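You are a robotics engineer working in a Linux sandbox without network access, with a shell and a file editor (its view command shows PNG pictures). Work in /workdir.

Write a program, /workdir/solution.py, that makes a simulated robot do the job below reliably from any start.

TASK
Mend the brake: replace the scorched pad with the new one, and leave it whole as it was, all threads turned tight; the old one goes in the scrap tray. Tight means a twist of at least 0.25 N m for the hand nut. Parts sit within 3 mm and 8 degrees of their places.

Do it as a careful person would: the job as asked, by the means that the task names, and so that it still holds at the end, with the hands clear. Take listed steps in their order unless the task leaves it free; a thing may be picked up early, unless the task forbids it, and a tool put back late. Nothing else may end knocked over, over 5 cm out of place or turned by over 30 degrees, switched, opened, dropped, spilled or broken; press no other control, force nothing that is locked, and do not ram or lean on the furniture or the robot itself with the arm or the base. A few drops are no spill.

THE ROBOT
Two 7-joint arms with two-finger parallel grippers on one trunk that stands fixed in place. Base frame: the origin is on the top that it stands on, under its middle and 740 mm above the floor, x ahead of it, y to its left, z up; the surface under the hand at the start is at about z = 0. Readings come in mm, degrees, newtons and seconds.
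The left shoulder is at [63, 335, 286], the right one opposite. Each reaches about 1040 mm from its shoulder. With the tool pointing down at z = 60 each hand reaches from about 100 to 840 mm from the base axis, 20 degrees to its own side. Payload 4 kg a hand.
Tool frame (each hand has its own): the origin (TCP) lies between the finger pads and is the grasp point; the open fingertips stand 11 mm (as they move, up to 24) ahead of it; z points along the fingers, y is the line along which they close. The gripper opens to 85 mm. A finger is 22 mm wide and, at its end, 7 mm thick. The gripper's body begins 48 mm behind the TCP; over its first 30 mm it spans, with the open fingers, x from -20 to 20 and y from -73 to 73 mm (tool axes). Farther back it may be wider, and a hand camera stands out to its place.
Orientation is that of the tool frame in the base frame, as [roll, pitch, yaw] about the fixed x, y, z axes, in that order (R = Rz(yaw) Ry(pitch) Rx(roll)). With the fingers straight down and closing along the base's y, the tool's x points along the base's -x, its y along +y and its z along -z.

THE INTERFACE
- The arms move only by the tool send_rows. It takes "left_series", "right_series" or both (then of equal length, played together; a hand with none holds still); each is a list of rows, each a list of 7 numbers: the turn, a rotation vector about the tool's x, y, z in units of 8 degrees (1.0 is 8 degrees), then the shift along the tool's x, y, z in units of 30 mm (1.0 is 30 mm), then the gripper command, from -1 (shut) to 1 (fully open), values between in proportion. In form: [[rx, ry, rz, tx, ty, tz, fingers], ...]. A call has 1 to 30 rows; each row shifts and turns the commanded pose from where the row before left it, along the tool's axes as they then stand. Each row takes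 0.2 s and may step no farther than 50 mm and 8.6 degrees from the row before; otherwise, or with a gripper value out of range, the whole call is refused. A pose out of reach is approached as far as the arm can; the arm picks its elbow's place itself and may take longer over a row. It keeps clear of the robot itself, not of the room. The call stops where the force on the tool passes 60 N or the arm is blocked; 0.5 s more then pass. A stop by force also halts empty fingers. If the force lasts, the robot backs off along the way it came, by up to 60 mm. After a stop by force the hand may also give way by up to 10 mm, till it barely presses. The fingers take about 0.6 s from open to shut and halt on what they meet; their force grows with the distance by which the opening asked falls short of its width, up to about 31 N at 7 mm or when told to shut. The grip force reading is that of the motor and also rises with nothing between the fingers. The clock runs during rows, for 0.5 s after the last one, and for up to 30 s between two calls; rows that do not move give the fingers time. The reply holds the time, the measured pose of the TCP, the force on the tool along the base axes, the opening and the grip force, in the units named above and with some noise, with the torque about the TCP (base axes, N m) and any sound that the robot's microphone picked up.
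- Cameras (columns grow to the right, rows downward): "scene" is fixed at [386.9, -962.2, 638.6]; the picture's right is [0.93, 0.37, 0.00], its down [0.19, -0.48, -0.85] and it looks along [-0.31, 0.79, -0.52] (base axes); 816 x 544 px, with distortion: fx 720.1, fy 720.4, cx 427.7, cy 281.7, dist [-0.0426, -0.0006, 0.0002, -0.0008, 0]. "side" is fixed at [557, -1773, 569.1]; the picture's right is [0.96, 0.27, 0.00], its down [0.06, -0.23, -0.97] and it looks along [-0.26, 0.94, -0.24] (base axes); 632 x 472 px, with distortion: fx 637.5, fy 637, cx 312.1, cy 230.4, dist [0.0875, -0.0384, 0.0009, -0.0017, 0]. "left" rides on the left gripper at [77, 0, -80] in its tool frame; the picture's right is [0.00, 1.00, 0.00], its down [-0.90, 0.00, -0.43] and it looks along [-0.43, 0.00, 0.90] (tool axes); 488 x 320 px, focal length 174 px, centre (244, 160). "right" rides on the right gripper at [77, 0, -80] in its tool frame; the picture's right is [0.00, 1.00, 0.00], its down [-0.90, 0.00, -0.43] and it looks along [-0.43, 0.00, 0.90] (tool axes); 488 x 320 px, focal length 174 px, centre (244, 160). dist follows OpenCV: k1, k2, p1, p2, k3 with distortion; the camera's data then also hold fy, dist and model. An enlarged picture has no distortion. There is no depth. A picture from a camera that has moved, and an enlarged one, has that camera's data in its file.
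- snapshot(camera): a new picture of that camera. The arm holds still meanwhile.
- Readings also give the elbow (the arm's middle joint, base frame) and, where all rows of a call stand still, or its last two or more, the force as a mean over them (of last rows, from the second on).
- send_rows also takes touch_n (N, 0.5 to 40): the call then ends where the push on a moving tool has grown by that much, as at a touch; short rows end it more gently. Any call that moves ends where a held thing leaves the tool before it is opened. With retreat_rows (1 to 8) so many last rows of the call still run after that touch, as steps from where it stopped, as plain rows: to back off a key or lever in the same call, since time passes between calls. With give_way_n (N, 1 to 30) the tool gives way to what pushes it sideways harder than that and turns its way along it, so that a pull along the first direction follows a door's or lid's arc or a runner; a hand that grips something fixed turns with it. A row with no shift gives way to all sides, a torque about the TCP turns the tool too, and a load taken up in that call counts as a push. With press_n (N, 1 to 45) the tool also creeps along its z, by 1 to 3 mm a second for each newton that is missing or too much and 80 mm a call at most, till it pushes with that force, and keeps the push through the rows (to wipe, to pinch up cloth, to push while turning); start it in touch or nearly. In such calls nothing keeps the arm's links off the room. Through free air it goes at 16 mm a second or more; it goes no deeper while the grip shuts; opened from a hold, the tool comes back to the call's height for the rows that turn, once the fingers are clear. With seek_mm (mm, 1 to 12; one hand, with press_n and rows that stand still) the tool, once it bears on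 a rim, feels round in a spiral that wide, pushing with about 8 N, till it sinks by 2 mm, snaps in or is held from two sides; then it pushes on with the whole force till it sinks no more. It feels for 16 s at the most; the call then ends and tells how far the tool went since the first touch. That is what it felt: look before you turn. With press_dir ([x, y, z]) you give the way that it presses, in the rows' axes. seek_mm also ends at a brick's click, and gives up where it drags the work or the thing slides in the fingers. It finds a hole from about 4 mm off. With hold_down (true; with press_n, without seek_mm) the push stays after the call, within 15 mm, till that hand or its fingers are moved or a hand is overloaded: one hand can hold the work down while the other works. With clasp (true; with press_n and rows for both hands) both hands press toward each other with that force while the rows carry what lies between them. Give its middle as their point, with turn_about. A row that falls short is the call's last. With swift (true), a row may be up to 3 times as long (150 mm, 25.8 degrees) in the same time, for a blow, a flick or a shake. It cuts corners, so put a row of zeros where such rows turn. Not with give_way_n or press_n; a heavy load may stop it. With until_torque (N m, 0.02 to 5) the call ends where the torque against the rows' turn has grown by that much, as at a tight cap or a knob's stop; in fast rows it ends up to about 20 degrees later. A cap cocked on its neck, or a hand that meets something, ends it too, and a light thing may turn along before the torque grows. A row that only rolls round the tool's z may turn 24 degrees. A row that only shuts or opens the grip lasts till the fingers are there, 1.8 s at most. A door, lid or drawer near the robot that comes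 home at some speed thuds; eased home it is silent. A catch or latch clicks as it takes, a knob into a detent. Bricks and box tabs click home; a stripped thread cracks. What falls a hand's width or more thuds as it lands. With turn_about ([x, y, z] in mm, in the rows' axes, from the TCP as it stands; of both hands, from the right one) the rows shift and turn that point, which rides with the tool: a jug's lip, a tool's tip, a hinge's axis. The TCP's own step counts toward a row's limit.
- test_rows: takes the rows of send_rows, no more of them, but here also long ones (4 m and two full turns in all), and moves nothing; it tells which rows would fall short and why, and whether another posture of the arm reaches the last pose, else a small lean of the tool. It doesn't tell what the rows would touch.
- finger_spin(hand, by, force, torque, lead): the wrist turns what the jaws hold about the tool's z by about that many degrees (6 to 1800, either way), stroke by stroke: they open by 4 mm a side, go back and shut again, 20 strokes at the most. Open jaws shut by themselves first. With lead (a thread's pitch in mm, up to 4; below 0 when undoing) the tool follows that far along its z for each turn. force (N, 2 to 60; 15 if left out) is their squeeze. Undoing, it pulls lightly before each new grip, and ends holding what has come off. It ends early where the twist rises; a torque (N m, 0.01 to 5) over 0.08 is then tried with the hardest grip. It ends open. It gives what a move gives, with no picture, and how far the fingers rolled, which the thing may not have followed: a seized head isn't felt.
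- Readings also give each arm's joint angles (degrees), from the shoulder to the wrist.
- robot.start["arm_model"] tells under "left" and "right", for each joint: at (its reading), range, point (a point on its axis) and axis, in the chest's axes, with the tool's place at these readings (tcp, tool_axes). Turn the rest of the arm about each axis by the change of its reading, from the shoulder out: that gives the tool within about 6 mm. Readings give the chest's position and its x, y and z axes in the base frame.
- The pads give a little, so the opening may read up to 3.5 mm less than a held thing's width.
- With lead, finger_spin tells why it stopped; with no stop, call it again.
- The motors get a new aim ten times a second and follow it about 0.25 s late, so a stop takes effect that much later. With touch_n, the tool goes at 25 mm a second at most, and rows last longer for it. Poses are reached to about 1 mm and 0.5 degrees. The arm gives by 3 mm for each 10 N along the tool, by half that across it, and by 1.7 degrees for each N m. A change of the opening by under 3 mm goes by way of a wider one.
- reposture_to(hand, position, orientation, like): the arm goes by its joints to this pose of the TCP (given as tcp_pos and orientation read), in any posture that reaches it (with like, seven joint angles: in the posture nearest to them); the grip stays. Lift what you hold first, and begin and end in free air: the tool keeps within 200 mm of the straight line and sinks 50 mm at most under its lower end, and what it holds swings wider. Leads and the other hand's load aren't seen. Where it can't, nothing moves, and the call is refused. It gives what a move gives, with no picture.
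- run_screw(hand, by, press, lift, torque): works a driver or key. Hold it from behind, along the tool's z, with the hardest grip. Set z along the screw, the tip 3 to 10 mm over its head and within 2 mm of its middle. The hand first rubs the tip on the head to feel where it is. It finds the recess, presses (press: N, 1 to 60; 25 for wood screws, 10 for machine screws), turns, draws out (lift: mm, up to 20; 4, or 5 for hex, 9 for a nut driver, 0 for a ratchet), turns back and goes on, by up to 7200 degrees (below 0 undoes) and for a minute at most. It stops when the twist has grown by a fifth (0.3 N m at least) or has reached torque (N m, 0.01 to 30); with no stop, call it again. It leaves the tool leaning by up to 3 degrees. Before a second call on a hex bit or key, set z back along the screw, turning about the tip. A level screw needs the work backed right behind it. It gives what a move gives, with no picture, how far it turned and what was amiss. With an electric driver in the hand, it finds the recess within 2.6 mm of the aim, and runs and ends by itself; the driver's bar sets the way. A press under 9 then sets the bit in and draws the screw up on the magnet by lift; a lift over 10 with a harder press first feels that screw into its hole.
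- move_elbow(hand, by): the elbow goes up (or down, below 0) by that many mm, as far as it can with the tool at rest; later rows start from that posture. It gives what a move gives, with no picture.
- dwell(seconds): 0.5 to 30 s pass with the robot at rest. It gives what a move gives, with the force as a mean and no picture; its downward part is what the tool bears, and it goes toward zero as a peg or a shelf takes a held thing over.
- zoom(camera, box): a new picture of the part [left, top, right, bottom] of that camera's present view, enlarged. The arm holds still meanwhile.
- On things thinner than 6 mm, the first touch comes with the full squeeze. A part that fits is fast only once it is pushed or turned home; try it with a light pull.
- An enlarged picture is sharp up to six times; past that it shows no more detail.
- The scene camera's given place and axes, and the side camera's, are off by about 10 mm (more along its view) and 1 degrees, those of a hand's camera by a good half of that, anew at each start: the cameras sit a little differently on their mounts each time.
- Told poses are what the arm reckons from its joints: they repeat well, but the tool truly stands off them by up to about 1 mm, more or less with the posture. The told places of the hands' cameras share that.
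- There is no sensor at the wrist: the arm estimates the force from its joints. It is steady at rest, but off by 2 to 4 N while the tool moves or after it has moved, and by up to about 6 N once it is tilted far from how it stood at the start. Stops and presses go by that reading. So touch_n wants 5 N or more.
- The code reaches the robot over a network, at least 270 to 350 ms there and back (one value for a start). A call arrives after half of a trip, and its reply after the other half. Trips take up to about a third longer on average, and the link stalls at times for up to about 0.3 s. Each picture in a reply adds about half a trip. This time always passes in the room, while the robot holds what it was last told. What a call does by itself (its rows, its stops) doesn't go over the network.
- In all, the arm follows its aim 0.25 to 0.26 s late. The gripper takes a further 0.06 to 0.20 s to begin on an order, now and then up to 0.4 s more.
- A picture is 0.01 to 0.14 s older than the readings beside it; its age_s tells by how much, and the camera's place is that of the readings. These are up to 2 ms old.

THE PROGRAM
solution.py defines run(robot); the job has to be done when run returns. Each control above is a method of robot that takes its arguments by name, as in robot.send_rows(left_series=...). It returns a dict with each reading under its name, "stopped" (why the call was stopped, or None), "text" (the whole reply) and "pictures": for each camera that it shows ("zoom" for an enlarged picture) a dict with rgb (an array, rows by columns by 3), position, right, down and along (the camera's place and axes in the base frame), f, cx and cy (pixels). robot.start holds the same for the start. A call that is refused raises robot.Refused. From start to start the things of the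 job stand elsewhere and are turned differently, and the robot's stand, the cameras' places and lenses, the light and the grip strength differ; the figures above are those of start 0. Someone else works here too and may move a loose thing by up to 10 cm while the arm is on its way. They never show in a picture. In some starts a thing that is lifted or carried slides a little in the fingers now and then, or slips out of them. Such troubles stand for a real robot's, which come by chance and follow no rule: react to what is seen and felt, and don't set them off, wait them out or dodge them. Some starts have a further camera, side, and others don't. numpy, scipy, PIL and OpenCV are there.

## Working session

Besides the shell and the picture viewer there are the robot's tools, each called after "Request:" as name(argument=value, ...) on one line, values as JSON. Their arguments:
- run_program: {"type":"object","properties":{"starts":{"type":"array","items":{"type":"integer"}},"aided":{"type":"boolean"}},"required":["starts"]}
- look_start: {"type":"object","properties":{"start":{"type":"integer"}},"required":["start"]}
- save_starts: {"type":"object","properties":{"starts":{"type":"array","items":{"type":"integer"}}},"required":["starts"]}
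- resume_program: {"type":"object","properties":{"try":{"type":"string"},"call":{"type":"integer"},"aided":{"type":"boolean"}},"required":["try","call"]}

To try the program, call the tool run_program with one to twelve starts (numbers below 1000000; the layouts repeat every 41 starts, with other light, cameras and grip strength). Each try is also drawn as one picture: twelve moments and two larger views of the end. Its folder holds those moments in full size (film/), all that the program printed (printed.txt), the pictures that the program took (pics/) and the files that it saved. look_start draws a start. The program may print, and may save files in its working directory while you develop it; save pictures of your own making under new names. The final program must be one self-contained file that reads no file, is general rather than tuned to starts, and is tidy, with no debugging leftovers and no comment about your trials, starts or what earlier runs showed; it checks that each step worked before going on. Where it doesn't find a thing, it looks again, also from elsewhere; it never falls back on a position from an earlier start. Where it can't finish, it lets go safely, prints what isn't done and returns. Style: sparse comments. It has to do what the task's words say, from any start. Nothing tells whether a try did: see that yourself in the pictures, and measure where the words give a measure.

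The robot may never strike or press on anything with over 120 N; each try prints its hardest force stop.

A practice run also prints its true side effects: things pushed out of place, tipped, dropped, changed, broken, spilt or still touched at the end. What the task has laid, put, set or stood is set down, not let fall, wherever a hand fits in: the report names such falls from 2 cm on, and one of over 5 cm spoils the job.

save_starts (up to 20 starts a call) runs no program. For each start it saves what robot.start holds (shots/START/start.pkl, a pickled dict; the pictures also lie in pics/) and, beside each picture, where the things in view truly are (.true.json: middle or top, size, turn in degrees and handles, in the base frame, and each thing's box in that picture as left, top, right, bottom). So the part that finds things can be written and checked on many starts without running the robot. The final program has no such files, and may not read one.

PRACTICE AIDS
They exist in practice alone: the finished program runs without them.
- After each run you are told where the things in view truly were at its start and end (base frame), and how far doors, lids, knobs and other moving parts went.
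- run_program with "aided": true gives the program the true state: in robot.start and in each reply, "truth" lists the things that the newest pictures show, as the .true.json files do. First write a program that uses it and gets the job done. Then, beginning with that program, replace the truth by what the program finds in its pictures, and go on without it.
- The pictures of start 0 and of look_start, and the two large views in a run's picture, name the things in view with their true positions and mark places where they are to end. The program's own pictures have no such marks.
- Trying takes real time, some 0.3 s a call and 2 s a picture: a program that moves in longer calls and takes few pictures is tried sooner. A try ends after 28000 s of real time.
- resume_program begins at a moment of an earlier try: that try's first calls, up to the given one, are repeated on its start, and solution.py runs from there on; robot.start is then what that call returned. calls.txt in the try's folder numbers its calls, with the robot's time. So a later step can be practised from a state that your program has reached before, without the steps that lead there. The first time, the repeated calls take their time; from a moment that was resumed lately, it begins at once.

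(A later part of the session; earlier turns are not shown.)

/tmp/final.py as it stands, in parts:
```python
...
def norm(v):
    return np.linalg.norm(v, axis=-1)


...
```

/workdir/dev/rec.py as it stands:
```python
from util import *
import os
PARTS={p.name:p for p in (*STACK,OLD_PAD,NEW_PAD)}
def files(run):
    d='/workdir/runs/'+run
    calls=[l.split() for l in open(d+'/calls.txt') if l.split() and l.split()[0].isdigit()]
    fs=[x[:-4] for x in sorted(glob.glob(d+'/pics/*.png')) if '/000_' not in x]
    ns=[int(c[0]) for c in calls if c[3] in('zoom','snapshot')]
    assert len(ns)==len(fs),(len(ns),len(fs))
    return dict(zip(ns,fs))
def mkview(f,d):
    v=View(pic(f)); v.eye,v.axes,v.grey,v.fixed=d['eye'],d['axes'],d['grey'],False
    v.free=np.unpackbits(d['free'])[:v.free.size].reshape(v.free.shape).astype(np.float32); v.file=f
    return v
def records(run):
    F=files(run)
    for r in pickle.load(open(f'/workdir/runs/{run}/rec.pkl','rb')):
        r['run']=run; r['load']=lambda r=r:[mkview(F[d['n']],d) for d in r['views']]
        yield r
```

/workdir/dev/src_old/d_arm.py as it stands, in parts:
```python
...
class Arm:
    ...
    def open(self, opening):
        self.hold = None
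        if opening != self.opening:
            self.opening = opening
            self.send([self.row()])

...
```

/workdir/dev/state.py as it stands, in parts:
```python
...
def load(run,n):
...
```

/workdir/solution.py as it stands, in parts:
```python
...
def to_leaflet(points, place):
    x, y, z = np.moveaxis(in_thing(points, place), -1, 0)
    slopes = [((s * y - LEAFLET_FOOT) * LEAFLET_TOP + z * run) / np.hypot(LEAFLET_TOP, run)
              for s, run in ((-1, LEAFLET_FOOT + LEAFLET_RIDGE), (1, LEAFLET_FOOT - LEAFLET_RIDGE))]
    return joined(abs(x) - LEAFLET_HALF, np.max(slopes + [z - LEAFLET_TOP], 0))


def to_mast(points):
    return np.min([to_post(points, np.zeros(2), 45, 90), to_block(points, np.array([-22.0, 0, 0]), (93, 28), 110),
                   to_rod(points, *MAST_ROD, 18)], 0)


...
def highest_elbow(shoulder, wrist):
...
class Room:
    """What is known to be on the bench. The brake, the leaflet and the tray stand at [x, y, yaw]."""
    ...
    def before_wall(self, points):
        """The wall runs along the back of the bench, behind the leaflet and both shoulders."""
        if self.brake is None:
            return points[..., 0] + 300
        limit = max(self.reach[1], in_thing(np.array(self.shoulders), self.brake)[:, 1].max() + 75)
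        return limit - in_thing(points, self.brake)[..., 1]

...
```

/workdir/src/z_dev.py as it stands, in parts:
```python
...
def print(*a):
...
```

```bash
cd /workdir && cat > dev/ik.py <<'P'
import pickle,glob,numpy as np
from scipy.spatial.transform import Rotation as R
np.set_printoptions(precision=1,suppress=True,linewidth=200)
class K:
    def __init__(s,m,chest):
        s.at=np.array(m['at']);s.p=np.array(m['point'])+chest;s.a=np.array(m['axis']);s.a/=np.linalg.norm(s.a,axis=1)[:,None]
        s.tcp=np.array(m['tcp'])+chest;s.ax=np.array(m['tool_axes']).T;s.rng=np.array(m['range'])
    def fk(s,q):
        Rm=np.eye(3);t=np.zeros(3);P=[];A=[]
        rots=R.from_rotvec(s.a*np.radians(q-s.at)[:,None]).as_matrix()
        for i in range(7):
            P.append(Rm@s.p[i]+t);A.append(Rm@s.a[i])
            t=t+Rm@(s.p[i]-rots[i]@s.p[i]);Rm=Rm@rots[i]
        return Rm@s.ax,Rm@s.tcp+t,np.array(P),np.array(A)
    def jac(s,q):
        ax,tcp,P,A=s.fk(q)
        return ax,tcp,np.vstack([np.cross(A,tcp-P).T/1000,A.T]),P
def targets(aim,rows):
    ax,t=aim;out=[]
    for r in np.array(rows):
        ax,t=ax@R.from_rotvec(8*r[:3],degrees=True).as_matrix(),t+ax@(30*r[3:6]);out.append((ax,t))
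    return out
def sim(k,q,tg,W=np.ones(7),null=None,it=3,lam=1e-4,wr=1.0):
    q=np.array(q,float);qs=[]
    for ax1,t1 in tg:
        for _ in range(it):
            ax,t,J,P=k.jac(q)
            e=np.r_[(t1-t)/1000,wr*R.from_matrix(ax1@ax.T).as_rotvec()]
            J=J*np.r_[1,1,1,wr,wr,wr][:,None]
            JW=J*W
            Ji=JW.T@np.linalg.inv(JW@J.T+lam*np.eye(6))
            d=Ji@e
            if null is not None: d+=(np.eye(7)-Ji@J)@null(q)
            q=q+np.degrees(d)
        qs.append(q)
    return np.array(qs)
def data():
    out=[]
    for f in sorted(glob.glob('/workdir/runs/033_start*/moves.pkl')):
        m,c,mv=pickle.load(open(f,'rb'))
        ks={h:K(m[h],np.array(c)) for h in m if h in('left','right')}
        for v in mv: v['k']=ks[v['hand']];v['run']=f.split('/')[-2];out.append(v)
    return out
if __name__=='__main__':
    D=data();print(len(D))
    k=D[0]['k']
    print('fk err',np.percentile([np.linalg.norm(v['k'].fk(np.array(v['q1']))[1]-v['p1']) for v in D[::10]],[50,90,100]))
    print('elbow err',np.percentile([np.linalg.norm(v['k'].fk(np.array(v['q1']))[2][3]-v['e1']) for v in D[::10]],[50,90,100]))
    S=[v for v in D if v['name']=='send_rows' and len(v['kw'])==1 and not v['stopped'] and not v['short'] and len(list(v['kw'].values())[0])>=8]
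    print(len(S))
    errs=[]
    for v in S[::3]:
        rows=list(v['kw'].values())[0]
        qs=sim(v['k'],v['q0'],targets(v['aim'],rows))
        e=v['k'].fk(qs[-1])[2][3];e1=v['k'].fk(np.array(v['q1']))[2][3]
        errs.append(np.linalg.norm(e-e1))
        if len(errs)<40: print(v['run'],v['n'],len(rows),'%.0f'%errs[-1],np.array(v['q0']),np.array(v['q1']),qs[-1]-v['q1'])
    print(np.percentile(errs,[25,50,75,90,97,100]))
P
python dev/ik.py
```

```text
2123
fk err [0.6 1.  1.3]
elbow err [0.6 0.9 1.4]
843
033_start224 2 12 3 [ 38.   43.9   3.5  39.2  -2.4  96.9 144.1] [ 60.1  13.1  -2.8  78.    0.6  88.8 117. ] [ 1.3  0.1  1.7 -0.2 -0.4  0.1  0.4]
033_start224 20 16 2 [81.8 11.5  6.9 93.9 -1.6 74.6  1.8] [  93.6   11.6   21.5   94.4   -4.5   74.6 -109.8] [ 0.5  0.2  0.5 -0.2 -0.1  0.3  0. ]
033_start224 34 15 2 [ 99.8  30.6  -1.4  87.7   0.9  61.8 -11.5] [ 96.8  22.2  26.8 110.3 -12.6  50.4 -78.7] [-0.7 -0.  -0.7 -0.1  0.2 -0.1 -0. ]
033_start224 44 10 186 [122.   42.2  70.9 114.6 -47.7  59.3 -26.6] [ 47.   32.5 -41.7 112.   29.5  46.4  46.3] [ 52.   -4.8  72.6   1.8 -49.7  -2.6  49.1]
033_start224 47 9 221 [ 47.   32.6 -42.2 111.8  30.1  46.8  46. ] [122.2  42.3  71.2 114.5 -47.6  59.6 -26.9] [-46.5 -16.6 -72.3  -1.7  48.3 -18.1 -48.7]
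033_start224 50 10 186 [122.2  42.   71.1 114.6 -47.5  59.3 -26.9] [ 46.9  32.4 -41.9 111.8  29.3  46.8  46.7] [ 52.2  -4.9  72.8   1.9 -49.2  -2.7  48.6]
033_start224 53 9 218 [ 46.8  32.3 -42.  111.8  29.2  46.8  46.7] [122.3  41.8  71.1 114.6 -47.3  59.3 -27.1] [-46.5 -16.4 -72.   -1.9  47.9 -17.5 -48.3]
033_start224 56 10 186 [122.3  41.8  71.1 114.5 -47.2  59.3 -27.2] [ 46.8  32.3 -42.1 111.7  29.2  46.9  47.1] [ 52.3  -5.1  73.    1.9 -48.9  -2.6  47.9]
033_start224 59 9 220 [ 46.9  32.1 -42.2 111.7  29.2  47.3  46.6] [122.4  41.8  71.4 114.2 -46.9  59.8 -27.6] [-46.8 -16.6 -72.6  -1.6  47.7 -17.6 -48. ]
033_start224 62 10 183 [122.2  41.6  71.2 114.2 -46.8  60.  -27.3] [ 47.1  31.9 -42.2 111.7  29.4  47.3  46.4] [ 52.1  -4.9  73.3   1.7 -48.9  -2.6  48.5]
033_start224 65 9 216 [ 46.7  31.9 -42.1 111.4  28.5  47.5  47.6] [122.3  41.3  71.1 114.2 -46.5  59.6 -27.5] [-46.6 -16.3 -72.1  -1.8  47.1 -17.1 -48. ]
033_start224 69 10 184 [122.9  41.3  71.5 114.3 -46.2  59.4 -27.9] [ 46.6  31.8 -42.4 111.4  28.7  47.7  46.8] [ 52.5  -5.   73.3   1.9 -47.9  -2.8  47.7]
033_start224 73 9 220 [ 46.9  31.7 -42.3 111.3  28.7  47.9  47. ] [122.7  41.4  71.6 113.9 -46.2  60.1 -27.9] [-47.4 -16.5 -73.2  -1.6  47.2 -17.2 -47.9]
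033_start224 101 8 2 [ 83.7  22.8   9.7 111.3  -5.5  46.3 -86. ] [ 70.6  43.5  12.1  91.3 -11.6  46.4 -83.8] [ 0.5 -0.   0.5 -0.1 -0.4  0.2  0.2]
033_start224 118 13 6 [ 58.2  23.   17.1 138.  -19.   21.  -69.7] [ 77.4  16.9   2.9 116.1  -0.9  47.2 -44.2] [ 2.7 -0.2  3.5  0.3 -1.6 -0.1  1.9]
033_start224 133 16 3 [ 71.5  51.7  -6.9  63.7   3.9  70.4 -18. ] [ 89.5  43.1   3.5  89.5 -11.4  48.1 -79.6] [ 0.5  0.2  0.6 -0.3 -0.4  0.4  0.5]
033_start224 161 8 2 [ 86.7  22.5  13.3 111.2  -6.9  47.  -84.7] [ 72.4  43.6  14.8  91.4 -13.9  46.7 -81.9] [ 0.4  0.   0.7 -0.1 -0.7  0.4  0.5]
033_start224 178 9 2 [ 76.7  33.8  19.   62.2 -10.2  85.9 -89.9] [  97.4   23.    16.   101.5   -7.2   57.  -108.6] [-0.1 -0.2 -0.1  0.1 -0.1 -0.4  0. ]
033_start224 190 12 3 [ 81.9  44.5   9.4  61.8  -6.5  74.8 -43.4] [ 93.5  29.1   0.1  78.4   0.2  73.  -33.5] [ 0.2 -0.4  0.7  0.6 -0.6 -0.7  0.6]
033_start224 203 9 2 [ 65.   32.   17.3 119.  -17.4  31.4 -80.1] [ 82.3  23.3   7.6 111.   -3.9  46.3 -72.7] [ 0.5 -0.3  0.9  0.3 -0.7 -0.3  0.9]
033_start224 222 10 187 [ 31.4  51.8 -77.4 111.1  56.5  67.6  20.5] [100.6  27.4  33.  113.2 -20.4  45.4 -54.7] [-53.3   4.3 -74.4  -1.8  48.6   2.  -47.8]
033_start224 228 10 188 [ 31.6  52.  -77.1 111.2  56.7  67.3  20.4] [100.6  27.6  33.  113.3 -20.5  45.1 -54.4] [-53.2   4.3 -74.3  -1.8  48.9   2.  -48.2]
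033_start224 234 10 188 [ 31.7  52.  -76.7 111.3  56.7  67.1  20.6] [100.6  27.9  33.  113.5 -21.1  44.7 -53.7] [-52.9   4.1 -73.9  -1.8  49.5   2.  -48.9]
033_start224 240 10 190 [ 31.8  52.1 -76.4 111.5  57.   66.7  20.2] [100.9  28.1  33.4 113.6 -21.3  44.6 -53.5] [-53.1   4.1 -74.1  -1.8  49.9   1.9 -49.3]
033_start224 246 10 191 [ 31.7  52.2 -76.3 111.8  57.4  66.3  20. ] [101.   28.4  33.7 113.9 -22.2  44.3 -52.8] [-53.1   4.  -74.4  -2.   51.1   1.9 -50.3]
033_start225 15 9 2 [ 44.9  11.4 -20.   81.2   3.9  88.1 115.4] [ 73.3  27.  -29.4  75.4  12.8  81.  104.3] [-0.4  0.  -0.9  0.1  0.6  0.  -0.3]
033_start225 38 28 2 [103.5  32.1  19.2  92.  -12.   57.8 -80.7] [ 74.8  34.5 -25.7  90.7  16.5  58.7  74.8] [ 0.5 -0.2  0.6  0.  -0.2 -0.1  0.1]
033_start225 47 9 217 [ 54.7  55.9 -69.6  94.   55.5  71.   29.8] [116.6  39.   40.7  96.9 -30.3  55.2 -48.5] [-47.7   1.2 -76.5  -2.5  58.   -0.8 -50. ]
033_start225 50 10 239 [116.7  38.9  40.8  96.9 -30.1  55.3 -48.9] [ 54.2  56.1 -70.2  94.   55.5  71.1  30. ] [ 37.3 -21.4  70.8   1.4 -55.9 -21.2  45.5]
033_start225 53 9 216 [ 54.5  55.7 -69.6  94.   55.1  70.9  29.8] [116.7  39.   40.9  96.6 -29.9  55.6 -48.7] [-47.6   1.  -76.5  -2.2  57.2  -1.  -49.5]
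033_start225 56 10 236 [116.6  38.9  40.9  96.5 -30.   55.9 -48.8] [ 54.4  55.6 -69.8  93.7  54.8  71.3  30.8] [ 37.2 -21.1  70.6   1.6 -55.4 -21.1  44.9]
033_start225 59 9 216 [ 54.4  55.5 -69.8  93.9  55.   71.1  30.1] [116.7  38.9  41.2  96.4 -30.1  56.1 -48.7] [-47.7   0.9 -76.9  -2.2  57.3  -1.2 -49.4]
033_start225 62 10 236 [116.9  38.8  41.4  96.4 -30.2  56.2 -49.1] [ 54.4  55.2 -69.7  94.   54.8  71.   30.1] [ 37.5 -20.9  70.9   1.2 -55.7 -20.5  45.8]
033_start225 65 9 217 [ 54.4  55.1 -69.8  94.   54.6  70.9  30.5] [117.3  38.8  41.9  96.4 -30.3  56.3 -48.4] [-48.1   0.7 -77.2  -2.3  57.   -1.3 -49.3]
033_start225 68 10 236 [117.1  38.7  41.7  96.4 -30.2  56.4 -48.9] [ 54.5  55.1 -69.6  93.4  54.2  71.4  31. ] [ 37.6 -21.   71.2   1.7 -55.4 -20.6  45.2]
033_start225 72 9 216 [ 54.4  55.2 -70.   93.5  54.4  71.6  30.7] [117.1  38.6  41.7  96.1 -29.8  56.7 -48.9] [-48.1   0.8 -77.3  -2.1  56.5  -1.4 -48.8]
033_start225 81 24 1 [107.6  33.8  25.4  94.4 -16.8  55.7 -60.2] [100.8  55.3  -0.7  63.6   0.7  61.1  18.3] [-0.1  0.1 -0.  -0.2 -0.   0.1  0.2]
033_start225 103 25 0 [ 91.1  32.5  -0.1  93.8   0.1  53.6 -91.4] [ 97.1  64.5 -15.1  44.6  14.5  72.2 -33.3] [-0.   0.   0.1 -0.  -0.3 -0.   0.2]
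033_start225 131 9 14 [  20.2  -24.7 -149.7  135.7    8.5   25.    75.1] [ -70.2  -21.9 -165.3  138.1  -38.3   33.6  148.7] [-5.1  0.3 -6.7  0.2  3.  -2.  -3.7]
[  2.3 193.1 199.5 219.6 234.2 238.9]
```

```bash
cd /workdir && cat > dev/ik2.py <<'P'
from ik import *
D=data()
def rowsof(v): return np.array([x for k,x in v['kw'].items() if k.endswith('series')][0])
S=[v for v in D if v['name']=='send_rows' and not v['stopped'] and not v['short'] and np.abs(rowsof(v)[:,2]).max()<1.08 and len(rowsof(v))>=4 and 'press_n' not in v['kw']]
print(len(S))
errs=[]
for v in S:
    rows=rowsof(v)
    qs=sim(v['k'],v['q0'],targets(v['aim'],rows),it=2)
    e=v['k'].fk(qs[-1])[2][3];e1=v['k'].fk(np.array(v['q1']))[2][3]
    errs.append(np.linalg.norm(e-e1))
    step=np.abs(np.diff(np.vstack([v['q0'],qs]),axis=0)).max()
    if errs[-1]>12: print(v['run'],v['n'],len(rows),'dt/row %.2f'%((v['dt']-.9)/len(rows)),'err %.0f'%errs[-1],'step %.0f'%step,np.array(v['q0']),np.array(v['q1']),qs[-1]-v['q1'])
print(np.percentile(errs,[25,50,75,90,97,100]))
P
cd dev && python ik2.py | cut -c1-230
```

```text
774
033_start225 92 21 dt/row 0.36 err 75 step 6 [92.2 32.6  1.5 94.  -0.9 53.4 14.6] [102.3  47.6  -2.2  81.3   2.   51.  -90.1] [ 13.6   1.2  24.7   0.6 -22.9   2.5  17.3]
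033_start225 131 9 dt/row 0.23 err 14 step 13 [  20.2  -24.7 -149.7  135.7    8.5   25.    75.1] [ -70.2  -21.9 -165.3  138.1  -38.3   33.6  148.7] [-5.1  0.3 -6.7  0.2  3.  -2.  -3.7]
033_start225 132 14 dt/row 0.19 err 27 step 1 [ -70.2  -21.9 -165.3  138.1  -38.3   33.6  148.7] [ -70.8  -32.4 -165.9  140.5  -58.3   26.1  170. ] [-6.9  0.3 -8.8  0.4  4.5 -4.1 -4.9]
033_start225 141 30 dt/row 0.24 err 20 step 8 [   7.6  -23.4 -164.6  133.7   -3.9   17.5  144.8] [ -18.2    9.4 -118.8   98.8    9.5   86.6   62.8] [-11.1  -1.8  -7.8   0.3  -2.1  -0.6   3.9]
033_start225 142 13 dt/row 0.21 err 25 step 14 [ -18.2    9.4 -118.8   98.8    9.5   86.6   62.8] [ -56.7  -36.1 -125.4   98.8  -32.8   62.8   91.9] [ 3.4 -2.8  6.6  0.1 -4.5  2.4  3.9]
033_start225 146 4 dt/row 0.28 err 31 step 5 [ -80.   -27.3 -163.    99.7   -9.6   54.6   70.9] [ -78.9  -37.3 -153.1  100.5  -22.    47.6   82.3] [ -6.6   1.5 -10.4   0.4   8.5  -2.4  -7.6]
033_start225 152 13 dt/row 0.23 err 14 step 4 [ -80.9  -36.8 -156.4  100.7  -19.4   46.7   80. ] [ -72.2  -30.  -126.2  123.8  -35.7   43.4   29.7] [-2.6  1.5 -3.9  0.3  2.3 -1.8 -2.5]
033_start225 160 5 dt/row 0.30 err 27 step 7 [ -91.6  -23.1 -153.1  124.7  -18.1   35.9   11.6] [ -89.1  -41.  -151.7   99.3  -25.7   46.4   24.7] [-5.2  1.5 -8.5  0.4  7.6 -2.5 -6.7]
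033_start225 168 11 dt/row 0.23 err 66 step 5 [ -92.   -39.9 -156.8  100.   -21.4   44.6   20.8] [ -78.1  -37.6 -152.   100.8  -22.8   47.3   82.6] [-14.8   2.6 -22.5   0.5  18.3  -3.4 -15.9]
033_start225 174 4 dt/row 0.28 err 21 step 5 [ -82.1  -36.5 -158.3  100.8  -17.7   46.2   78.6] [ -74.   -27.1 -147.3  103.4  -17.9   54.7   84.4] [-5.9  1.4 -8.7  0.3  5.2 -1.5 -5. ]
033_start225 178 30 dt/row 0.22 err 60 step 6 [ -81.6  -25.5 -158.1  103.6  -11.8   53.3   78.7] [  18.8  -11.1 -146.8  126.1   -8.6   44.9  155.1] [-46.8   1.6 -53.4   1.3  13.3  -1.1 -15.4]
033_start225 211 17 dt/row 0.29 err 62 step 6 [94.9 32.2  5.7 93.8 -3.5 53.8  2.1] [102.7  47.7  -1.5  81.    1.4  51.2 -74.6] [ 11.4   0.7  20.4   0.7 -19.1   1.6  14.3]
033_start226 27 12 dt/row 0.26 err 14 step 6 [ 109.5   24.6   32.1   78.5  -12.9   80.6 -103.5] [105.   44.6   2.7  41.   -1.8  94.6 -43.3] [ 2.8 -0.1  8.5  0.3 -6.1  0.   3. ]
033_start232 90 12 dt/row 0.24 err 26 step 9 [  96.4   36.5   19.1   88.2  -13.2   57.5 -119. ] [ 103.1   48.9    5.    78.5   -4.9   52.8 -127.1] [ 4.6  0.2  8.3  0.3 -7.6  0.7  5.7]
033_start234 6 6 dt/row 0.27 err 41 step 8 [  31.2   11.9   61.6   87.3  -10.5   86.9 -149.6] [  25.6  -19.7   37.   105.1   11.7   90.6 -170.1] [12.3 -3.6  5.2 -0.1  3.7  1.9 -7.3]
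[ 0.9  1.5  2.4  3.4  6.  75.1]
```

```bash
cd /workdir && cat > dev/ik3.py <<'P'
from ik import *
D=data()
def rowsof(v): return np.array([x for k,x in v['kw'].items() if k.endswith('series')][0])
for run,n in (('033_start225',92),('033_start226',27),('033_start232',90),('033_start234',6)):
    v=[v for v in D if v['run']==run and v['n']==n][0]
    print(run,n,v['dt']);print((rowsof(v)*[8,8,8,30,30,30,1]))
S=[v for v in D if v['name']=='send_rows' and not v['stopped'] and not v['short'] and np.abs(rowsof(v)[:,2]).max()>1.2]
print(len(S))
for w in (1,0.5,0.3,0.2,0.1,0.05):
    errs=[]
    for v in S[::12]:
        qs=sim(v['k'],v['q0'],targets(v['aim'],rowsof(v)),W=np.r_[np.ones(6),w],it=3)
        errs.append(np.linalg.norm(v['k'].fk(qs[-1])[2][3]-v['k'].fk(np.array(v['q1']))[2][3]))
    print(w,np.percentile(errs,[10,25,50,75,90,100]))
for v in S[::40]:
    r=rowsof(v);print(len(r),r[:,2].sum()*8,'dt %.2f'%v['dt'],list(v['kw'])[1:],np.array(v['q0']),np.array(v['q1'])-v['q0'])
P
cd dev && python ik3.py | cut -c1-230
```

```text
033_start225 92 8.5
[[  0.    0.   -7.3   0.    0.   -0.   -1. ]
 [  0.   -0.   -7.3   0.    0.    0.   -1. ]
 [  0.   -0.   -7.3   0.    0.    0.   -1. ]
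 [  0.   -0.   -7.3   0.    0.    0.   -1. ]
 [  0.   -0.   -7.3   0.    0.    0.   -1. ]
 [  0.   -0.   -7.3   0.    0.    0.   -1. ]
 [  0.   -0.   -7.3   0.    0.    0.   -1. ]
 [  0.   -0.   -7.3   0.    0.    0.   -1. ]
 [  0.   -0.   -7.3   0.    0.    0.   -1. ]
 [  0.   -0.   -7.3   0.    0.    0.   -1. ]
 [  0.   -0.   -7.3   0.    0.    0.   -1. ]
 [  0.   -0.   -7.3   0.    0.    0.   -1. ]
 [  0.   -0.   -7.3   0.    0.    0.   -1. ]
 [  0.   -0.   -7.3   0.    0.    0.   -1. ]
 [ -0.    0.    3.1 -26.4  18.8  -0.   -1. ]
 [ -0.    0.    3.1 -27.5  18.8  -0.   -1. ]
 [ -0.    0.    3.1 -28.5  18.8  -0.   -1. ]
 [ -0.    0.    3.1 -29.5  18.8  -0.   -1. ]
 [  0.    0.    0.   -0.    0.   26.9  -1. ]
 [  0.    0.    0.   -0.    0.   26.9  -1. ]
 [  0.    0.    0.   -0.    0.   26.9  -1. ]]
033_start226 27 4.0
[[ -0.   -0.    7.8 -15.5   6.1  -0.    1. ]
 [  0.    0.    7.8 -14.9   7.7   0.    1. ]
 [  0.    0.    7.8 -14.3   9.3   0.    1. ]
 [  0.    0.    7.8 -13.4  10.8   0.    1. ]
 [  0.    0.    7.8 -12.4  12.3   0.    1. ]
 [  0.    0.    7.8 -11.2  13.6   0.    1. ]
 [  0.    0.    7.8  -9.9  14.8   0.    1. ]
 [  0.    0.    7.8  -8.4  16.    0.    1. ]
 [  0.    0.    7.8  -6.9  16.9   0.    1. ]
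 [  0.    0.    7.8  -5.1  17.7   0.    1. ]
 [  0.    0.    7.8  -3.3  18.4   0.    1. ]
 [  0.    0.    0.    0.    0.    4.8   1. ]]
033_start232 90 3.8000000000000114
[[ -0.   -0.   -0.   16.  -19.2  -0.   -1. ]
 [  0.    0.    0.   16.  -19.2  -0.   -1. ]
 [  0.    0.    3.8 -23.6 -21.1   0.   -1. ]
 [  0.    0.    3.8 -23.5 -21.2   0.   -1. ]
 [  0.    0.    3.8 -23.4 -21.2   0.   -1. ]
 [  0.    0.    3.8 -23.4 -21.3   0.   -1. ]
 [  0.    0.    0.  -23.4  27.3   0.   -1. ]
 [  0.    0.    0.  -23.4  27.3   0.   -1. ]
 [  0.    0.    0.  -23.4  27.3   0.   -1. ]
 [  0.    0.    0.    0.   -0.   27.1  -1. ]
 [  0.    0.    0.    0.   -0.   27.1  -1. ]
 [  0.    0.    0.    0.   -0.   27.1  -1. ]]
033_start234 6 2.5
[[ -0.    0.   -0.   -0.   -0.  -10.8   1. ]
 [  0.    0.    0.   34.6  -5.8  -0.1   1. ]
 [ -0.    0.   -0.   34.3  -2.8  -0.    1. ]
 [  0.    0.    0.   33.8   0.1  -0.    1. ]
 [  0.    0.    0.   33.1   2.9  -0.    1. ]
 [  0.    0.   -0.   32.2   5.7  -0.    1. ]]
710
1 [183.8 193.  196.2 221.4 235.5 237.7]
0.5 [106.8 132.4 136.7 147.2 161.  164. ]
0.3 [47.8 62.7 66.3 70.4 74.3 76. ]
0.2 [  5.8   7.6  10.7  22.9  32.4 178.2]
0.1 [118.1 134.4 141.  211.8 217.5 370.8]
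0.05 [128.2 146.1 164.1 285.3 336.6 508.7]
9 -150.0 dt 3.40 [] [ 68.2  26.5 -11.4 112.5   7.7  41.8  67.4] [ 53.8  15.7  82.3   2.1 -55.4  17.5 -94. ]
10 -150.00000000000003 dt 3.30 [] [ 31.8  51.9 -76.9 111.3  56.7  67.2  20.4] [ 68.7 -24.3 109.9   2.1 -77.6 -22.1 -74.2]
10 150.00000000000006 dt 3.30 [] [116.9  38.8  41.4  96.4 -30.2  56.2 -49.1] [ -62.5   16.4 -111.1   -2.4   85.    14.8   79.2]
3 -17.145022152392023 dt 1.80 [] [ 72.4  38.5 -29.4  95.3  22.9  52.   -2.3] [  8.6  -2.3  13.6  -0.4 -10.9  -1.5  -8.5]
9 150.00000000000006 dt 3.00 ['until_torque'] [117.   39.3  45.5  98.1 -33.   56.9 -45.8] [ -64.8   13.1 -111.6   -2.5   84.5   10.6   78.1]
9 -150.0 dt 3.00 [] [ 60.2  59.3 -42.4  55.8  36.7  76.3  11.1] [  39.4    4.7  108.7    2.8  -92.5    9.  -103.3]
9 -150.0 dt 3.70 [] [72.7 53.5 -7.6 57.4  6.5 69.3 26.4] [  24.8    7.8   64.8    1.7  -55.    11.3 -121.1]
10 -150.0 dt 3.80 [] [ 56.2  63.7 -56.9  56.1  49.7  80.6   5.1] [  39.8   -4.3  108.8    2.6  -93.5   -1.7 -101.9]
9 139.99999999999997 dt 3.20 [] [ 106.    47.9   46.4   81.1  -36.    66.3 -123.7] [ -51.     5.8 -100.4   -2.8   80.1    3.7   82.6]
4 -31.403343341921044 dt 1.70 [] [ 57.5  51.5 -47.3  79.4  39.4  66.  -77. ] [ 10.2  -6.4  22.6   0.3 -19.4  -6.7 -18.6]
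9 150.00000000000006 dt 3.40 ['until_torque'] [ 97.5  61.   57.4  58.7 -48.4  81.2 -95.1] [ -40.     1.1 -109.4   -2.7   93.7   -2.3  102.1]
10 150.0 dt 3.40 [] [116.9  38.6  41.2  96.4 -29.9  56.  -49.2] [ -62.6   16.8 -111.2   -2.9   84.4   15.3   79.9]
9 -150.0 dt 3.40 [] [ 51.8  55.7 -64.5  87.7  52.3  70.6 -40.3] [ 60.1 -11.8 111.1   3.2 -87.7 -10.  -80.9]
10 -149.99999999999997 dt 3.40 [] [ 51.8  55.1 -64.4  87.7  51.8  70.6 -40. ] [ 59.3 -11.6 109.7   2.6 -86.   -9.9 -82.2]
9 -150.00000000000003 dt 3.30 [] [ 94.2  57.9  46.7  57.9 -39.1  77.8 -99.2] [ -38.9    7.5 -109.    -2.4   93.3    5.6  102.8]
9 -150.0 dt 3.30 [] [ 57.8  62.2 -51.3  55.7  44.7  78.9   7.1] [  39.9   -1.   109.1    3.4  -93.5    2.  -101.9]
10 -150.0 dt 3.20 [] [ 56.5  63.6 -56.1  56.   49.2  80.5   5.7] [  39.8   -3.8  109.     2.7  -93.9   -1.2 -102. ]
9 -150.0 dt 3.30 [] [ 95.9  59.4  52.2  57.7 -43.7  80.1 -97.4] [ -39.6    4.  -109.5   -2.3   93.4    1.6  102.5]
```

```bash
cd /workdir && cat > dev/ik4.py <<'P'
from ik import *
D=data()
def rowsof(v): return np.array([x for k,x in v['kw'].items() if k.endswith('series')][0])*[8,8,8,30,30,30,1]
out=[]
for v in D:
    if v['name']!='send_rows' or v['stopped'] or v['short']: continue
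    r=rowsof(v)
    pure=(np.abs(r[:,2])>2)&(np.linalg.norm(r[:,3:6],axis=1)<1)&(np.linalg.norm(r[:,:2],axis=1)<0.3)
    if not pure.any(): continue
    a=np.abs(r[pure,2]).max()
    if a>18.5: continue
    tg=targets(v['aim'],r/[8,8,8,30,30,30,1])
    res=[]
    for mode in (0,1):
        q=np.array(v['q0'])
        for t,p in zip(tg,pure):
            q=sim(v['k'],q,[t],W=np.r_[np.ones(6),1e3 if p and mode else 1],it=3)[0]
        res.append(np.linalg.norm(v['k'].fk(q)[2][3]-v['k'].fk(np.array(v['q1']))[2][3]))
    out.append((a,pure.sum(),len(r),np.linalg.norm(r[pure,3:6],axis=1).max(),*res,v['q1'][2]-v['q0'][2],v['q1'][6]-v['q0'][6]))
for o in sorted(out): print('per row %.1f n %d/%d shift %.2f  err minnorm %.0f  q7only %.0f   dq3 %.0f dq7 %.0f'%o)
P
cd dev && python ik4.py | awk 'NR<40 || NR%4==0'
```

```text
per row 5.4 n 3/4 shift 0.55  err minnorm 2  q7only 9   dq3 4 dq7 -14
per row 6.7 n 2/3 shift 0.18  err minnorm 1  q7only 7   dq3 3 dq7 -12
per row 6.9 n 2/3 shift 0.96  err minnorm 1  q7only 8   dq3 3 dq7 -12
per row 6.9 n 2/3 shift 0.99  err minnorm 0  q7only 7   dq3 3 dq7 -13
per row 6.9 n 2/3 shift 0.18  err minnorm 0  q7only 7   dq3 3 dq7 -13
per row 7.0 n 2/3 shift 1.00  err minnorm 1  q7only 7   dq3 3 dq7 -13
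per row 7.1 n 11/21 shift 0.00  err minnorm 1  q7only 34   dq3 -25 dq7 107
per row 7.2 n 4/5 shift 0.36  err minnorm 1  q7only 14   dq3 6 dq7 -27
per row 7.2 n 7/14 shift 0.00  err minnorm 1  q7only 31   dq3 10 dq7 -37
per row 7.2 n 4/5 shift 0.65  err minnorm 3  q7only 17   dq3 7 dq7 -26
per row 7.2 n 10/17 shift 0.00  err minnorm 62  q7only 11   dq3 -7 dq7 -77
per row 7.3 n 7/11 shift 0.00  err minnorm 1  q7only 30   dq3 -16 dq7 44
per row 7.3 n 12/19 shift 0.00  err minnorm 3  q7only 61   dq3 -21 dq7 75
per row 7.3 n 14/21 shift 0.00  err minnorm 75  q7only 2   dq3 -4 dq7 -105
per row 7.4 n 12/19 shift 0.08  err minnorm 1  q7only 49   dq3 21 dq7 -80
per row 7.5 n 15/20 shift 0.07  err minnorm 1  q7only 72   dq3 28 dq7 -96
per row 7.5 n 18/19 shift 0.01  err minnorm 4  q7only 70   dq3 31 dq7 -122
per row 7.5 n 18/19 shift 0.01  err minnorm 3  q7only 68   dq3 -30 dq7 122
per row 7.5 n 24/28 shift 0.00  err minnorm 2  q7only 118   dq3 -45 dq7 155
per row 7.5 n 24/29 shift 0.00  err minnorm 0  q7only 118   dq3 -45 dq7 156
per row 7.5 n 24/28 shift 0.00  err minnorm 2  q7only 115   dq3 -45 dq7 156
per row 7.5 n 18/19 shift 0.98  err minnorm 1  q7only 62   dq3 27 dq7 -124
per row 7.5 n 18/19 shift 0.01  err minnorm 1  q7only 66   dq3 -29 dq7 123
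per row 7.5 n 18/19 shift 0.00  err minnorm 1  q7only 66   dq3 -29 dq7 122
per row 7.5 n 24/24 shift 0.01  err minnorm 5  q7only 135   dq3 -45 dq7 154
per row 7.5 n 24/25 shift 0.01  err minnorm 1  q7only 116   dq3 -46 dq7 154
per row 7.5 n 24/24 shift 0.00  err minnorm 0  q7only 90   dq3 -44 dq7 158
per row 7.7 n 15/16 shift 0.01  err minnorm 1  q7only 52   dq3 25 dq7 -106
per row 7.7 n 15/15 shift 0.03  err minnorm 2  q7only 54   dq3 26 dq7 -105
per row 7.7 n 15/16 shift 0.01  err minnorm 2  q7only 17   dq3 15 dq7 -112
per row 7.7 n 15/16 shift 0.01  err minnorm 3  q7only 23   dq3 15 dq7 -111
per row 7.7 n 15/15 shift 0.00  err minnorm 1  q7only 25   dq3 18 dq7 -110
per row 7.7 n 15/16 shift 0.01  err minnorm 3  q7only 26   dq3 18 dq7 -110
per row 7.7 n 15/16 shift 0.01  err minnorm 3  q7only 41   dq3 22 dq7 -108
per row 7.7 n 15/15 shift 0.02  err minnorm 2  q7only 25   dq3 17 dq7 -111
per row 7.7 n 15/16 shift 0.01  err minnorm 2  q7only 26   dq3 19 dq7 -110
per row 7.7 n 15/16 shift 0.02  err minnorm 5  q7only 56   dq3 27 dq7 -105
per row 7.7 n 15/16 shift 0.01  err minnorm 4  q7only 27   dq3 19 dq7 -110
per row 7.7 n 15/16 shift 0.02  err minnorm 2  q7only 44   dq3 23 dq7 -107
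per row 7.7 n 15/16 shift 0.01  err minnorm 3  q7only 22   dq3 18 dq7 -111
per row 7.7 n 15/16 shift 0.01  err minnorm 1  q7only 23   dq3 16 dq7 -111
per row 7.7 n 15/16 shift 0.01  err minnorm 3  q7only 53   dq3 26 dq7 -105
per row 7.8 n 16/21 shift 0.12  err minnorm 1  q7only 81   dq3 31 dq7 -107
per row 7.8 n 1/4 shift 0.00  err minnorm 2  q7only 3   dq3 -0 dq7 -11
per row 10.8 n 1/3 shift 0.00  err minnorm 1  q7only 6   dq3 2 dq7 -10
per row 13.8 n 1/3 shift 0.00  err minnorm 2  q7only 13   dq3 4 dq7 -12
per row 16.4 n 2/4 shift 0.00  err minnorm 50  q7only 68   dq3 -27 dq7 21
per row 17.8 n 4/6 shift 0.00  err minnorm 87  q7only 146   dq3 55 dq7 -32
```

```bash
cd /workdir && cat dev/util.py dev/state.py dev/ed.py; cat > dev/ik5.py <<'P'
from ik import *
import re,sys
sys.path.insert(0,'/workdir')
import os; os.chdir('/tmp')
import solution as S
D=data()
def rowsof(v): return np.array([x for k,x in v['kw'].items() if k.endswith('series')][0])
rooms={}
for v in D:
    if v['run'] not in rooms:
        l=[l for l in open(f"/workdir/runs/{v['run']}/log.txt") if '] room' in l][-1]
        a=[np.array(x.split(),float) for x in re.findall(r'\[([^\]]*)\]',l)]
        r=S.Room();r.brake,r.leaflet,r.reach=a[1:4];r.shoulders=[np.array([60,330,286.]),np.array([60,-330,286.])];r.n=a[0][0];rooms[v['run']]=r
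    r=rooms[v['run']]
    if v['name']!='send_rows' or v['n']<r.n: continue
    rows=rowsof(v)
    if np.abs(rows[:,2]).max()>1.2 or len(rows)<3: continue
    qs=sim(v['k'],v['q0'],targets(v['aim'],rows),it=2)
    P=np.array([v['k'].fk(q)[2] for q in np.vstack([v['q0'],qs])])
    pts=np.concatenate([np.linspace(P[:,1],P[:,3],6,axis=1)[:,2:],np.linspace(P[:,3],P[:,5],5,axis=1)],1)
    gl=S.to_leaflet(pts,r.leaflet).min(1)-50; gw=r.before_wall(pts).min(1)-50; gm=S.to_mast(pts).min(1)-50
    hi=np.linalg.norm(P[:,3]-S.highest_elbow(P[0,1],P[:,5]),axis=1)
    if min(gl.min(),gw.min(),gm.min())<40: print(v['run'],v['n'],len(rows),'leaflet %.0f wall %.0f mast %.0f  off top %.0f'%(gl.min(),gw.min(),gm.min(),hi.max()))
P
cd dev && python ik5.py
```

```text
import sys,json,glob,pickle,time,cv2,numpy as np
np.set_printoptions(precision=1,suppress=True,linewidth=200)
src=''.join(open(f).read() for f in sorted(glob.glob('/workdir/src/[a-y]_*.py')))
if open('/workdir/dev/sol.py').read()!=src: open('/workdir/dev/sol.py','w').write(src)
from sol import *
def truth(s):
    T={}
    for f in sorted(glob.glob(f'/workdir/shots/{s}/pics/*.true.json')):
        for t in json.load(open(f))['things']:
            T[t['name']]=np.array([*t.get('centre',t.get('top'))[:2],t['yaw']])
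    return T
def start(s): return pickle.load(open(f'/workdir/shots/{s}/start.pkl','rb'))
def pic(f):
    c=json.load(open(f+'.json')); c['rgb']=cv2.imread(f+'.png')[:,:,::-1]; return c
def tool_of(c):
    C=np.array([c['right'],c['down'],c['along']]).T; N=np.array([[0,1,0],[-.9027,0,-.4304],[-.4304,0,.9027]]).T
    R=C@N.T; return R,np.array(c['position'])-R@[77,0,-80]
def draw(v,body,axes,origin,im=None,col=(0,255,0),k=1):
    if im is None:
        im=(255*v.rgb[:,:,::-1]**.7*(0.6+0.4*v.free[...,None])).astype(np.uint8).copy(); im=cv2.resize(im,None,fx=k,fy=k)
    for u in v.project(body.edges(v,axes,origin)[0]@axes.T+origin): cv2.circle(im,(int((u[0]+.5)*k),int((u[1]+.5)*k)),1 if k>1 else 0,col,-1)
    return im
def tile(ims,cols,out='/workdir/pics/t.png',k=1):
    h=max(i.shape[0] for i in ims); w=max(i.shape[1] for i in ims)
    ims=[np.pad(i,((0,h-i.shape[0]),(0,w-i.shape[1]),(0,0))) for i in ims]
    while len(ims)%cols: ims.append(ims[0]*0)
    im=np.vstack([np.hstack(ims[i:i+cols]) for i in range(0,len(ims),cols)])
    cv2.imwrite(out,cv2.resize(im,None,fx=k,fy=k,interpolation=cv2.INTER_AREA))
from rec import *
class Fake:
    Refused=KeyError
    def __init__(s,st): s.start=st
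def load(run,n):
    S=pickle.load(open(f'/workdir/runs/{run}/state_{n}.pkl','rb'))
    j=Job(Fake(start(int(run.split('start')[1])%41)))
    R=S['room']; vars(j.room).update(R)
    j.room.parts={PARTS[k]:Lie(**v) for k,v in R['parts'].items()}; j.room.lost={PARTS[k]:v for k,v in R['lost'].items()}
    j.room.kept_free=[(p and PARTS[p],s,r) for p,s,r in R['kept_free']]
    j.arm.readings.update(S['readings']); j.seat_grasps={PARTS[k]:v for k,v in S['grasps'].items()}
    for a,(o,h) in zip(j.arms,S['arms']):
        a.opening=o; a.aim=a.tool(); a.hold=h and Hold(**dict(h,part=PARTS[h['part']]))
        if a.name==S['main']: j.main=a
        if a.name==S['arm']: j.arm=a
    return j
import glob
def sub(old,new,n=1):
    hits=[f for f in sorted(glob.glob('/workdir/src/*.py')) if old in open(f).read()]
    assert len(hits)==1,(hits,old)
    s=open(hits[0]).read(); assert s.count(old)==n,(s.count(old),old)
    open(hits[0],'w').write(s.replace(old,new))
def block(first,nxt,new):
    """replace from `first` up to (not including) `nxt`; nxt None = to the end of file"""
    hits=[f for f in sorted(glob.glob('/workdir/src/*.py')) if first in open(f).read()]
    assert len(hits)==1,(hits,first)
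    s=open(hits[0]).read(); assert s.count(first)==1
    a=s.index(first); b=len(s) if nxt is None else s.index(nxt,a+1)
    open(hits[0],'w').write(s[:a]+new+s[b:])
033_start224 68 4 leaflet 339 wall 430 mast 28  off top 212
033_start224 71 4 leaflet 338 wall 429 mast 28  off top 212
033_start224 74 4 leaflet 340 wall 430 mast 27  off top 213
033_start225 70 4 leaflet 264 wall 219 mast 24  off top 115
033_start225 73 4 leaflet 264 wall 219 mast 24  off top 115
033_start225 76 4 leaflet 263 wall 217 mast 23  off top 116
033_start225 81 24 leaflet 175 wall 213 mast 29  off top 64
033_start225 82 14 leaflet 152 wall 213 mast 32  off top 6
033_start225 84 3 leaflet 158 wall 213 mast 34  off top 7
033_start225 87 12 leaflet 176 wall 213 mast 29  off top 9
033_start225 92 21 leaflet 161 wall 200 mast -31  off top 73
033_start225 93 14 leaflet 137 wall 203 mast 21  off top 10
033_start225 95 3 leaflet 143 wall 203 mast 24  off top 15
033_start225 98 7 leaflet 161 wall 203 mast 27  off top 14
033_start225 104 14 leaflet 137 wall 193 mast 38  off top 38
033_start225 131 9 leaflet 127 wall 59 mast 29  off top 72
033_start225 132 14 leaflet 185 wall 261 mast 25  off top 33
033_start225 133 4 leaflet 184 wall 241 mast 25  off top 51
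033_start225 135 15 leaflet 100 wall 43 mast 15  off top 53
033_start225 142 13 leaflet 249 wall 161 mast 10  off top 176
033_start225 179 4 leaflet 211 wall 12 mast 259  off top 67
033_start225 182 10 leaflet 197 wall 12 mast 280  off top 65
033_start225 184 8 leaflet 198 wall 12 mast 280  off top 65
033_start225 186 30 leaflet 211 wall 12 mast 91  off top 160
033_start225 193 28 leaflet 160 wall 192 mast -4  off top 35
033_start225 195 3 leaflet 199 wall 191 mast 21  off top 1
033_start225 196 3 leaflet 203 wall 199 mast 34  off top 2
033_start225 198 9 leaflet 160 wall 192 mast 19  off top 3
033_start225 201 10 leaflet 144 wall 193 mast 21  off top 8
033_start225 203 8 leaflet 144 wall 193 mast 22  off top 9
033_start225 205 14 leaflet 161 wall 193 mast 26  off top 16
033_start225 211 17 leaflet 160 wall 202 mast -23  off top 62
033_start225 214 10 leaflet 143 wall 202 mast 20  off top 8
033_start225 216 8 leaflet 144 wall 203 mast 27  off top 18
033_start225 218 19 leaflet 161 wall 203 mast 29  off top 78
033_start225 225 12 leaflet 175 wall 214 mast 38  off top 49
033_start225 232 22 leaflet 175 wall 213 mast 38  off top 49
033_start226 27 12 leaflet 105 wall 87 mast 18  off top 60
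033_start226 30 15 leaflet 103 wall 67 mast 28  off top 26
033_start226 71 4 leaflet 123 wall 124 mast 29  off top 128
033_start226 74 4 leaflet 124 wall 124 mast 28  off top 127
033_start226 77 4 leaflet 124 wall 124 mast 28  off top 127
033_start226 92 19 leaflet 89 wall 37 mast 104  off top 74
033_start226 129 26 leaflet 47 wall 17 mast 115  off top 81
033_start226 131 21 leaflet 34 wall 66 mast 200  off top 26
033_start226 133 5 leaflet 36 wall 66 mast 201  off top 26
033_start226 201 4 leaflet 78 wall 35 mast 137  off top 214
033_start227 75 4 leaflet 310 wall 225 mast 35  off top 167
033_start227 78 4 leaflet 310 wall 224 mast 36  off top 165
033_start227 81 4 leaflet 310 wall 224 mast 36  off top 164
033_start227 154 6 leaflet 224 wall 146 mast 36  off top 70
033_start227 157 10 leaflet 338 wall 208 mast 31  off top 71
033_start227 159 8 leaflet 338 wall 207 mast 30  off top 70
033_start227 161 30 leaflet 263 wall 142 mast 36  off top 70
033_start229 27 7 leaflet 262 wall 39 mast 117  off top 63
033_start229 30 9 leaflet 246 wall 39 mast 114  off top 61
033_start229 72 4 leaflet 249 wall 131 mast 29  off top 133
033_start229 75 4 leaflet 249 wall 131 mast 29  off top 133
033_start229 78 4 leaflet 249 wall 131 mast 30  off top 132
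033_start229 102 6 leaflet 203 wall 23 mast 105  off top 4
033_start229 105 10 leaflet 196 wall 23 mast 142  off top 3
033_start229 122 14 leaflet 238 wall 102 mast 39  off top 34
033_start229 157 8 leaflet 241 wall 77 mast 36  off top 17
033_start229 160 10 leaflet 247 wall 107 mast 32  off top 15
033_start229 162 8 leaflet 246 wall 108 mast 32  off top 14
033_start229 164 11 leaflet 233 wall 79 mast 36  off top 15
033_start229 206 4 leaflet 122 wall 29 mast 233  off top 240
033_start230 245 15 leaflet 132 wall 34 mast 182  off top 32
033_start231 74 4 leaflet 238 wall 281 mast 24  off top 115
033_start231 77 4 leaflet 238 wall 281 mast 24  off top 114
033_start231 80 4 leaflet 239 wall 282 mast 25  off top 114
033_start231 108 16 leaflet 177 wall 275 mast 33  off top 30
033_start231 189 16 leaflet 177 wall 276 mast 36  off top 41
033_start232 69 4 leaflet 284 wall 209 mast 26  off top 136
033_start232 72 4 leaflet 284 wall 209 mast 27  off top 136
033_start232 75 4 leaflet 284 wall 209 mast 27  off top 136
033_start232 90 12 leaflet 260 wall 170 mast 10  off top 48
033_start232 91 13 leaflet 262 wall 209 mast 27  off top 11
033_start232 93 3 leaflet 261 wall 208 mast 30  off top 6
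033_start232 96 12 leaflet 250 wall 160 mast 32  off top 18
033_start232 174 12 leaflet 255 wall 165 mast 21  off top 33
033_start232 177 10 leaflet 262 wall 209 mast 28  off top 11
033_start232 179 8 leaflet 261 wall 207 mast 31  off top 5
033_start232 181 12 leaflet 249 wall 160 mast 31  off top 17
033_start233 35 27 leaflet 240 wall 53 mast 35  off top 61
033_start234 191 15 leaflet 171 wall 121 mast 39  off top 19
033_start234 194 10 leaflet 220 wall 170 mast 38  off top 19
033_start234 196 8 leaflet 220 wall 170 mast 38  off top 20
033_start234 198 15 leaflet 170 wall 118 mast 39  off top 21
```

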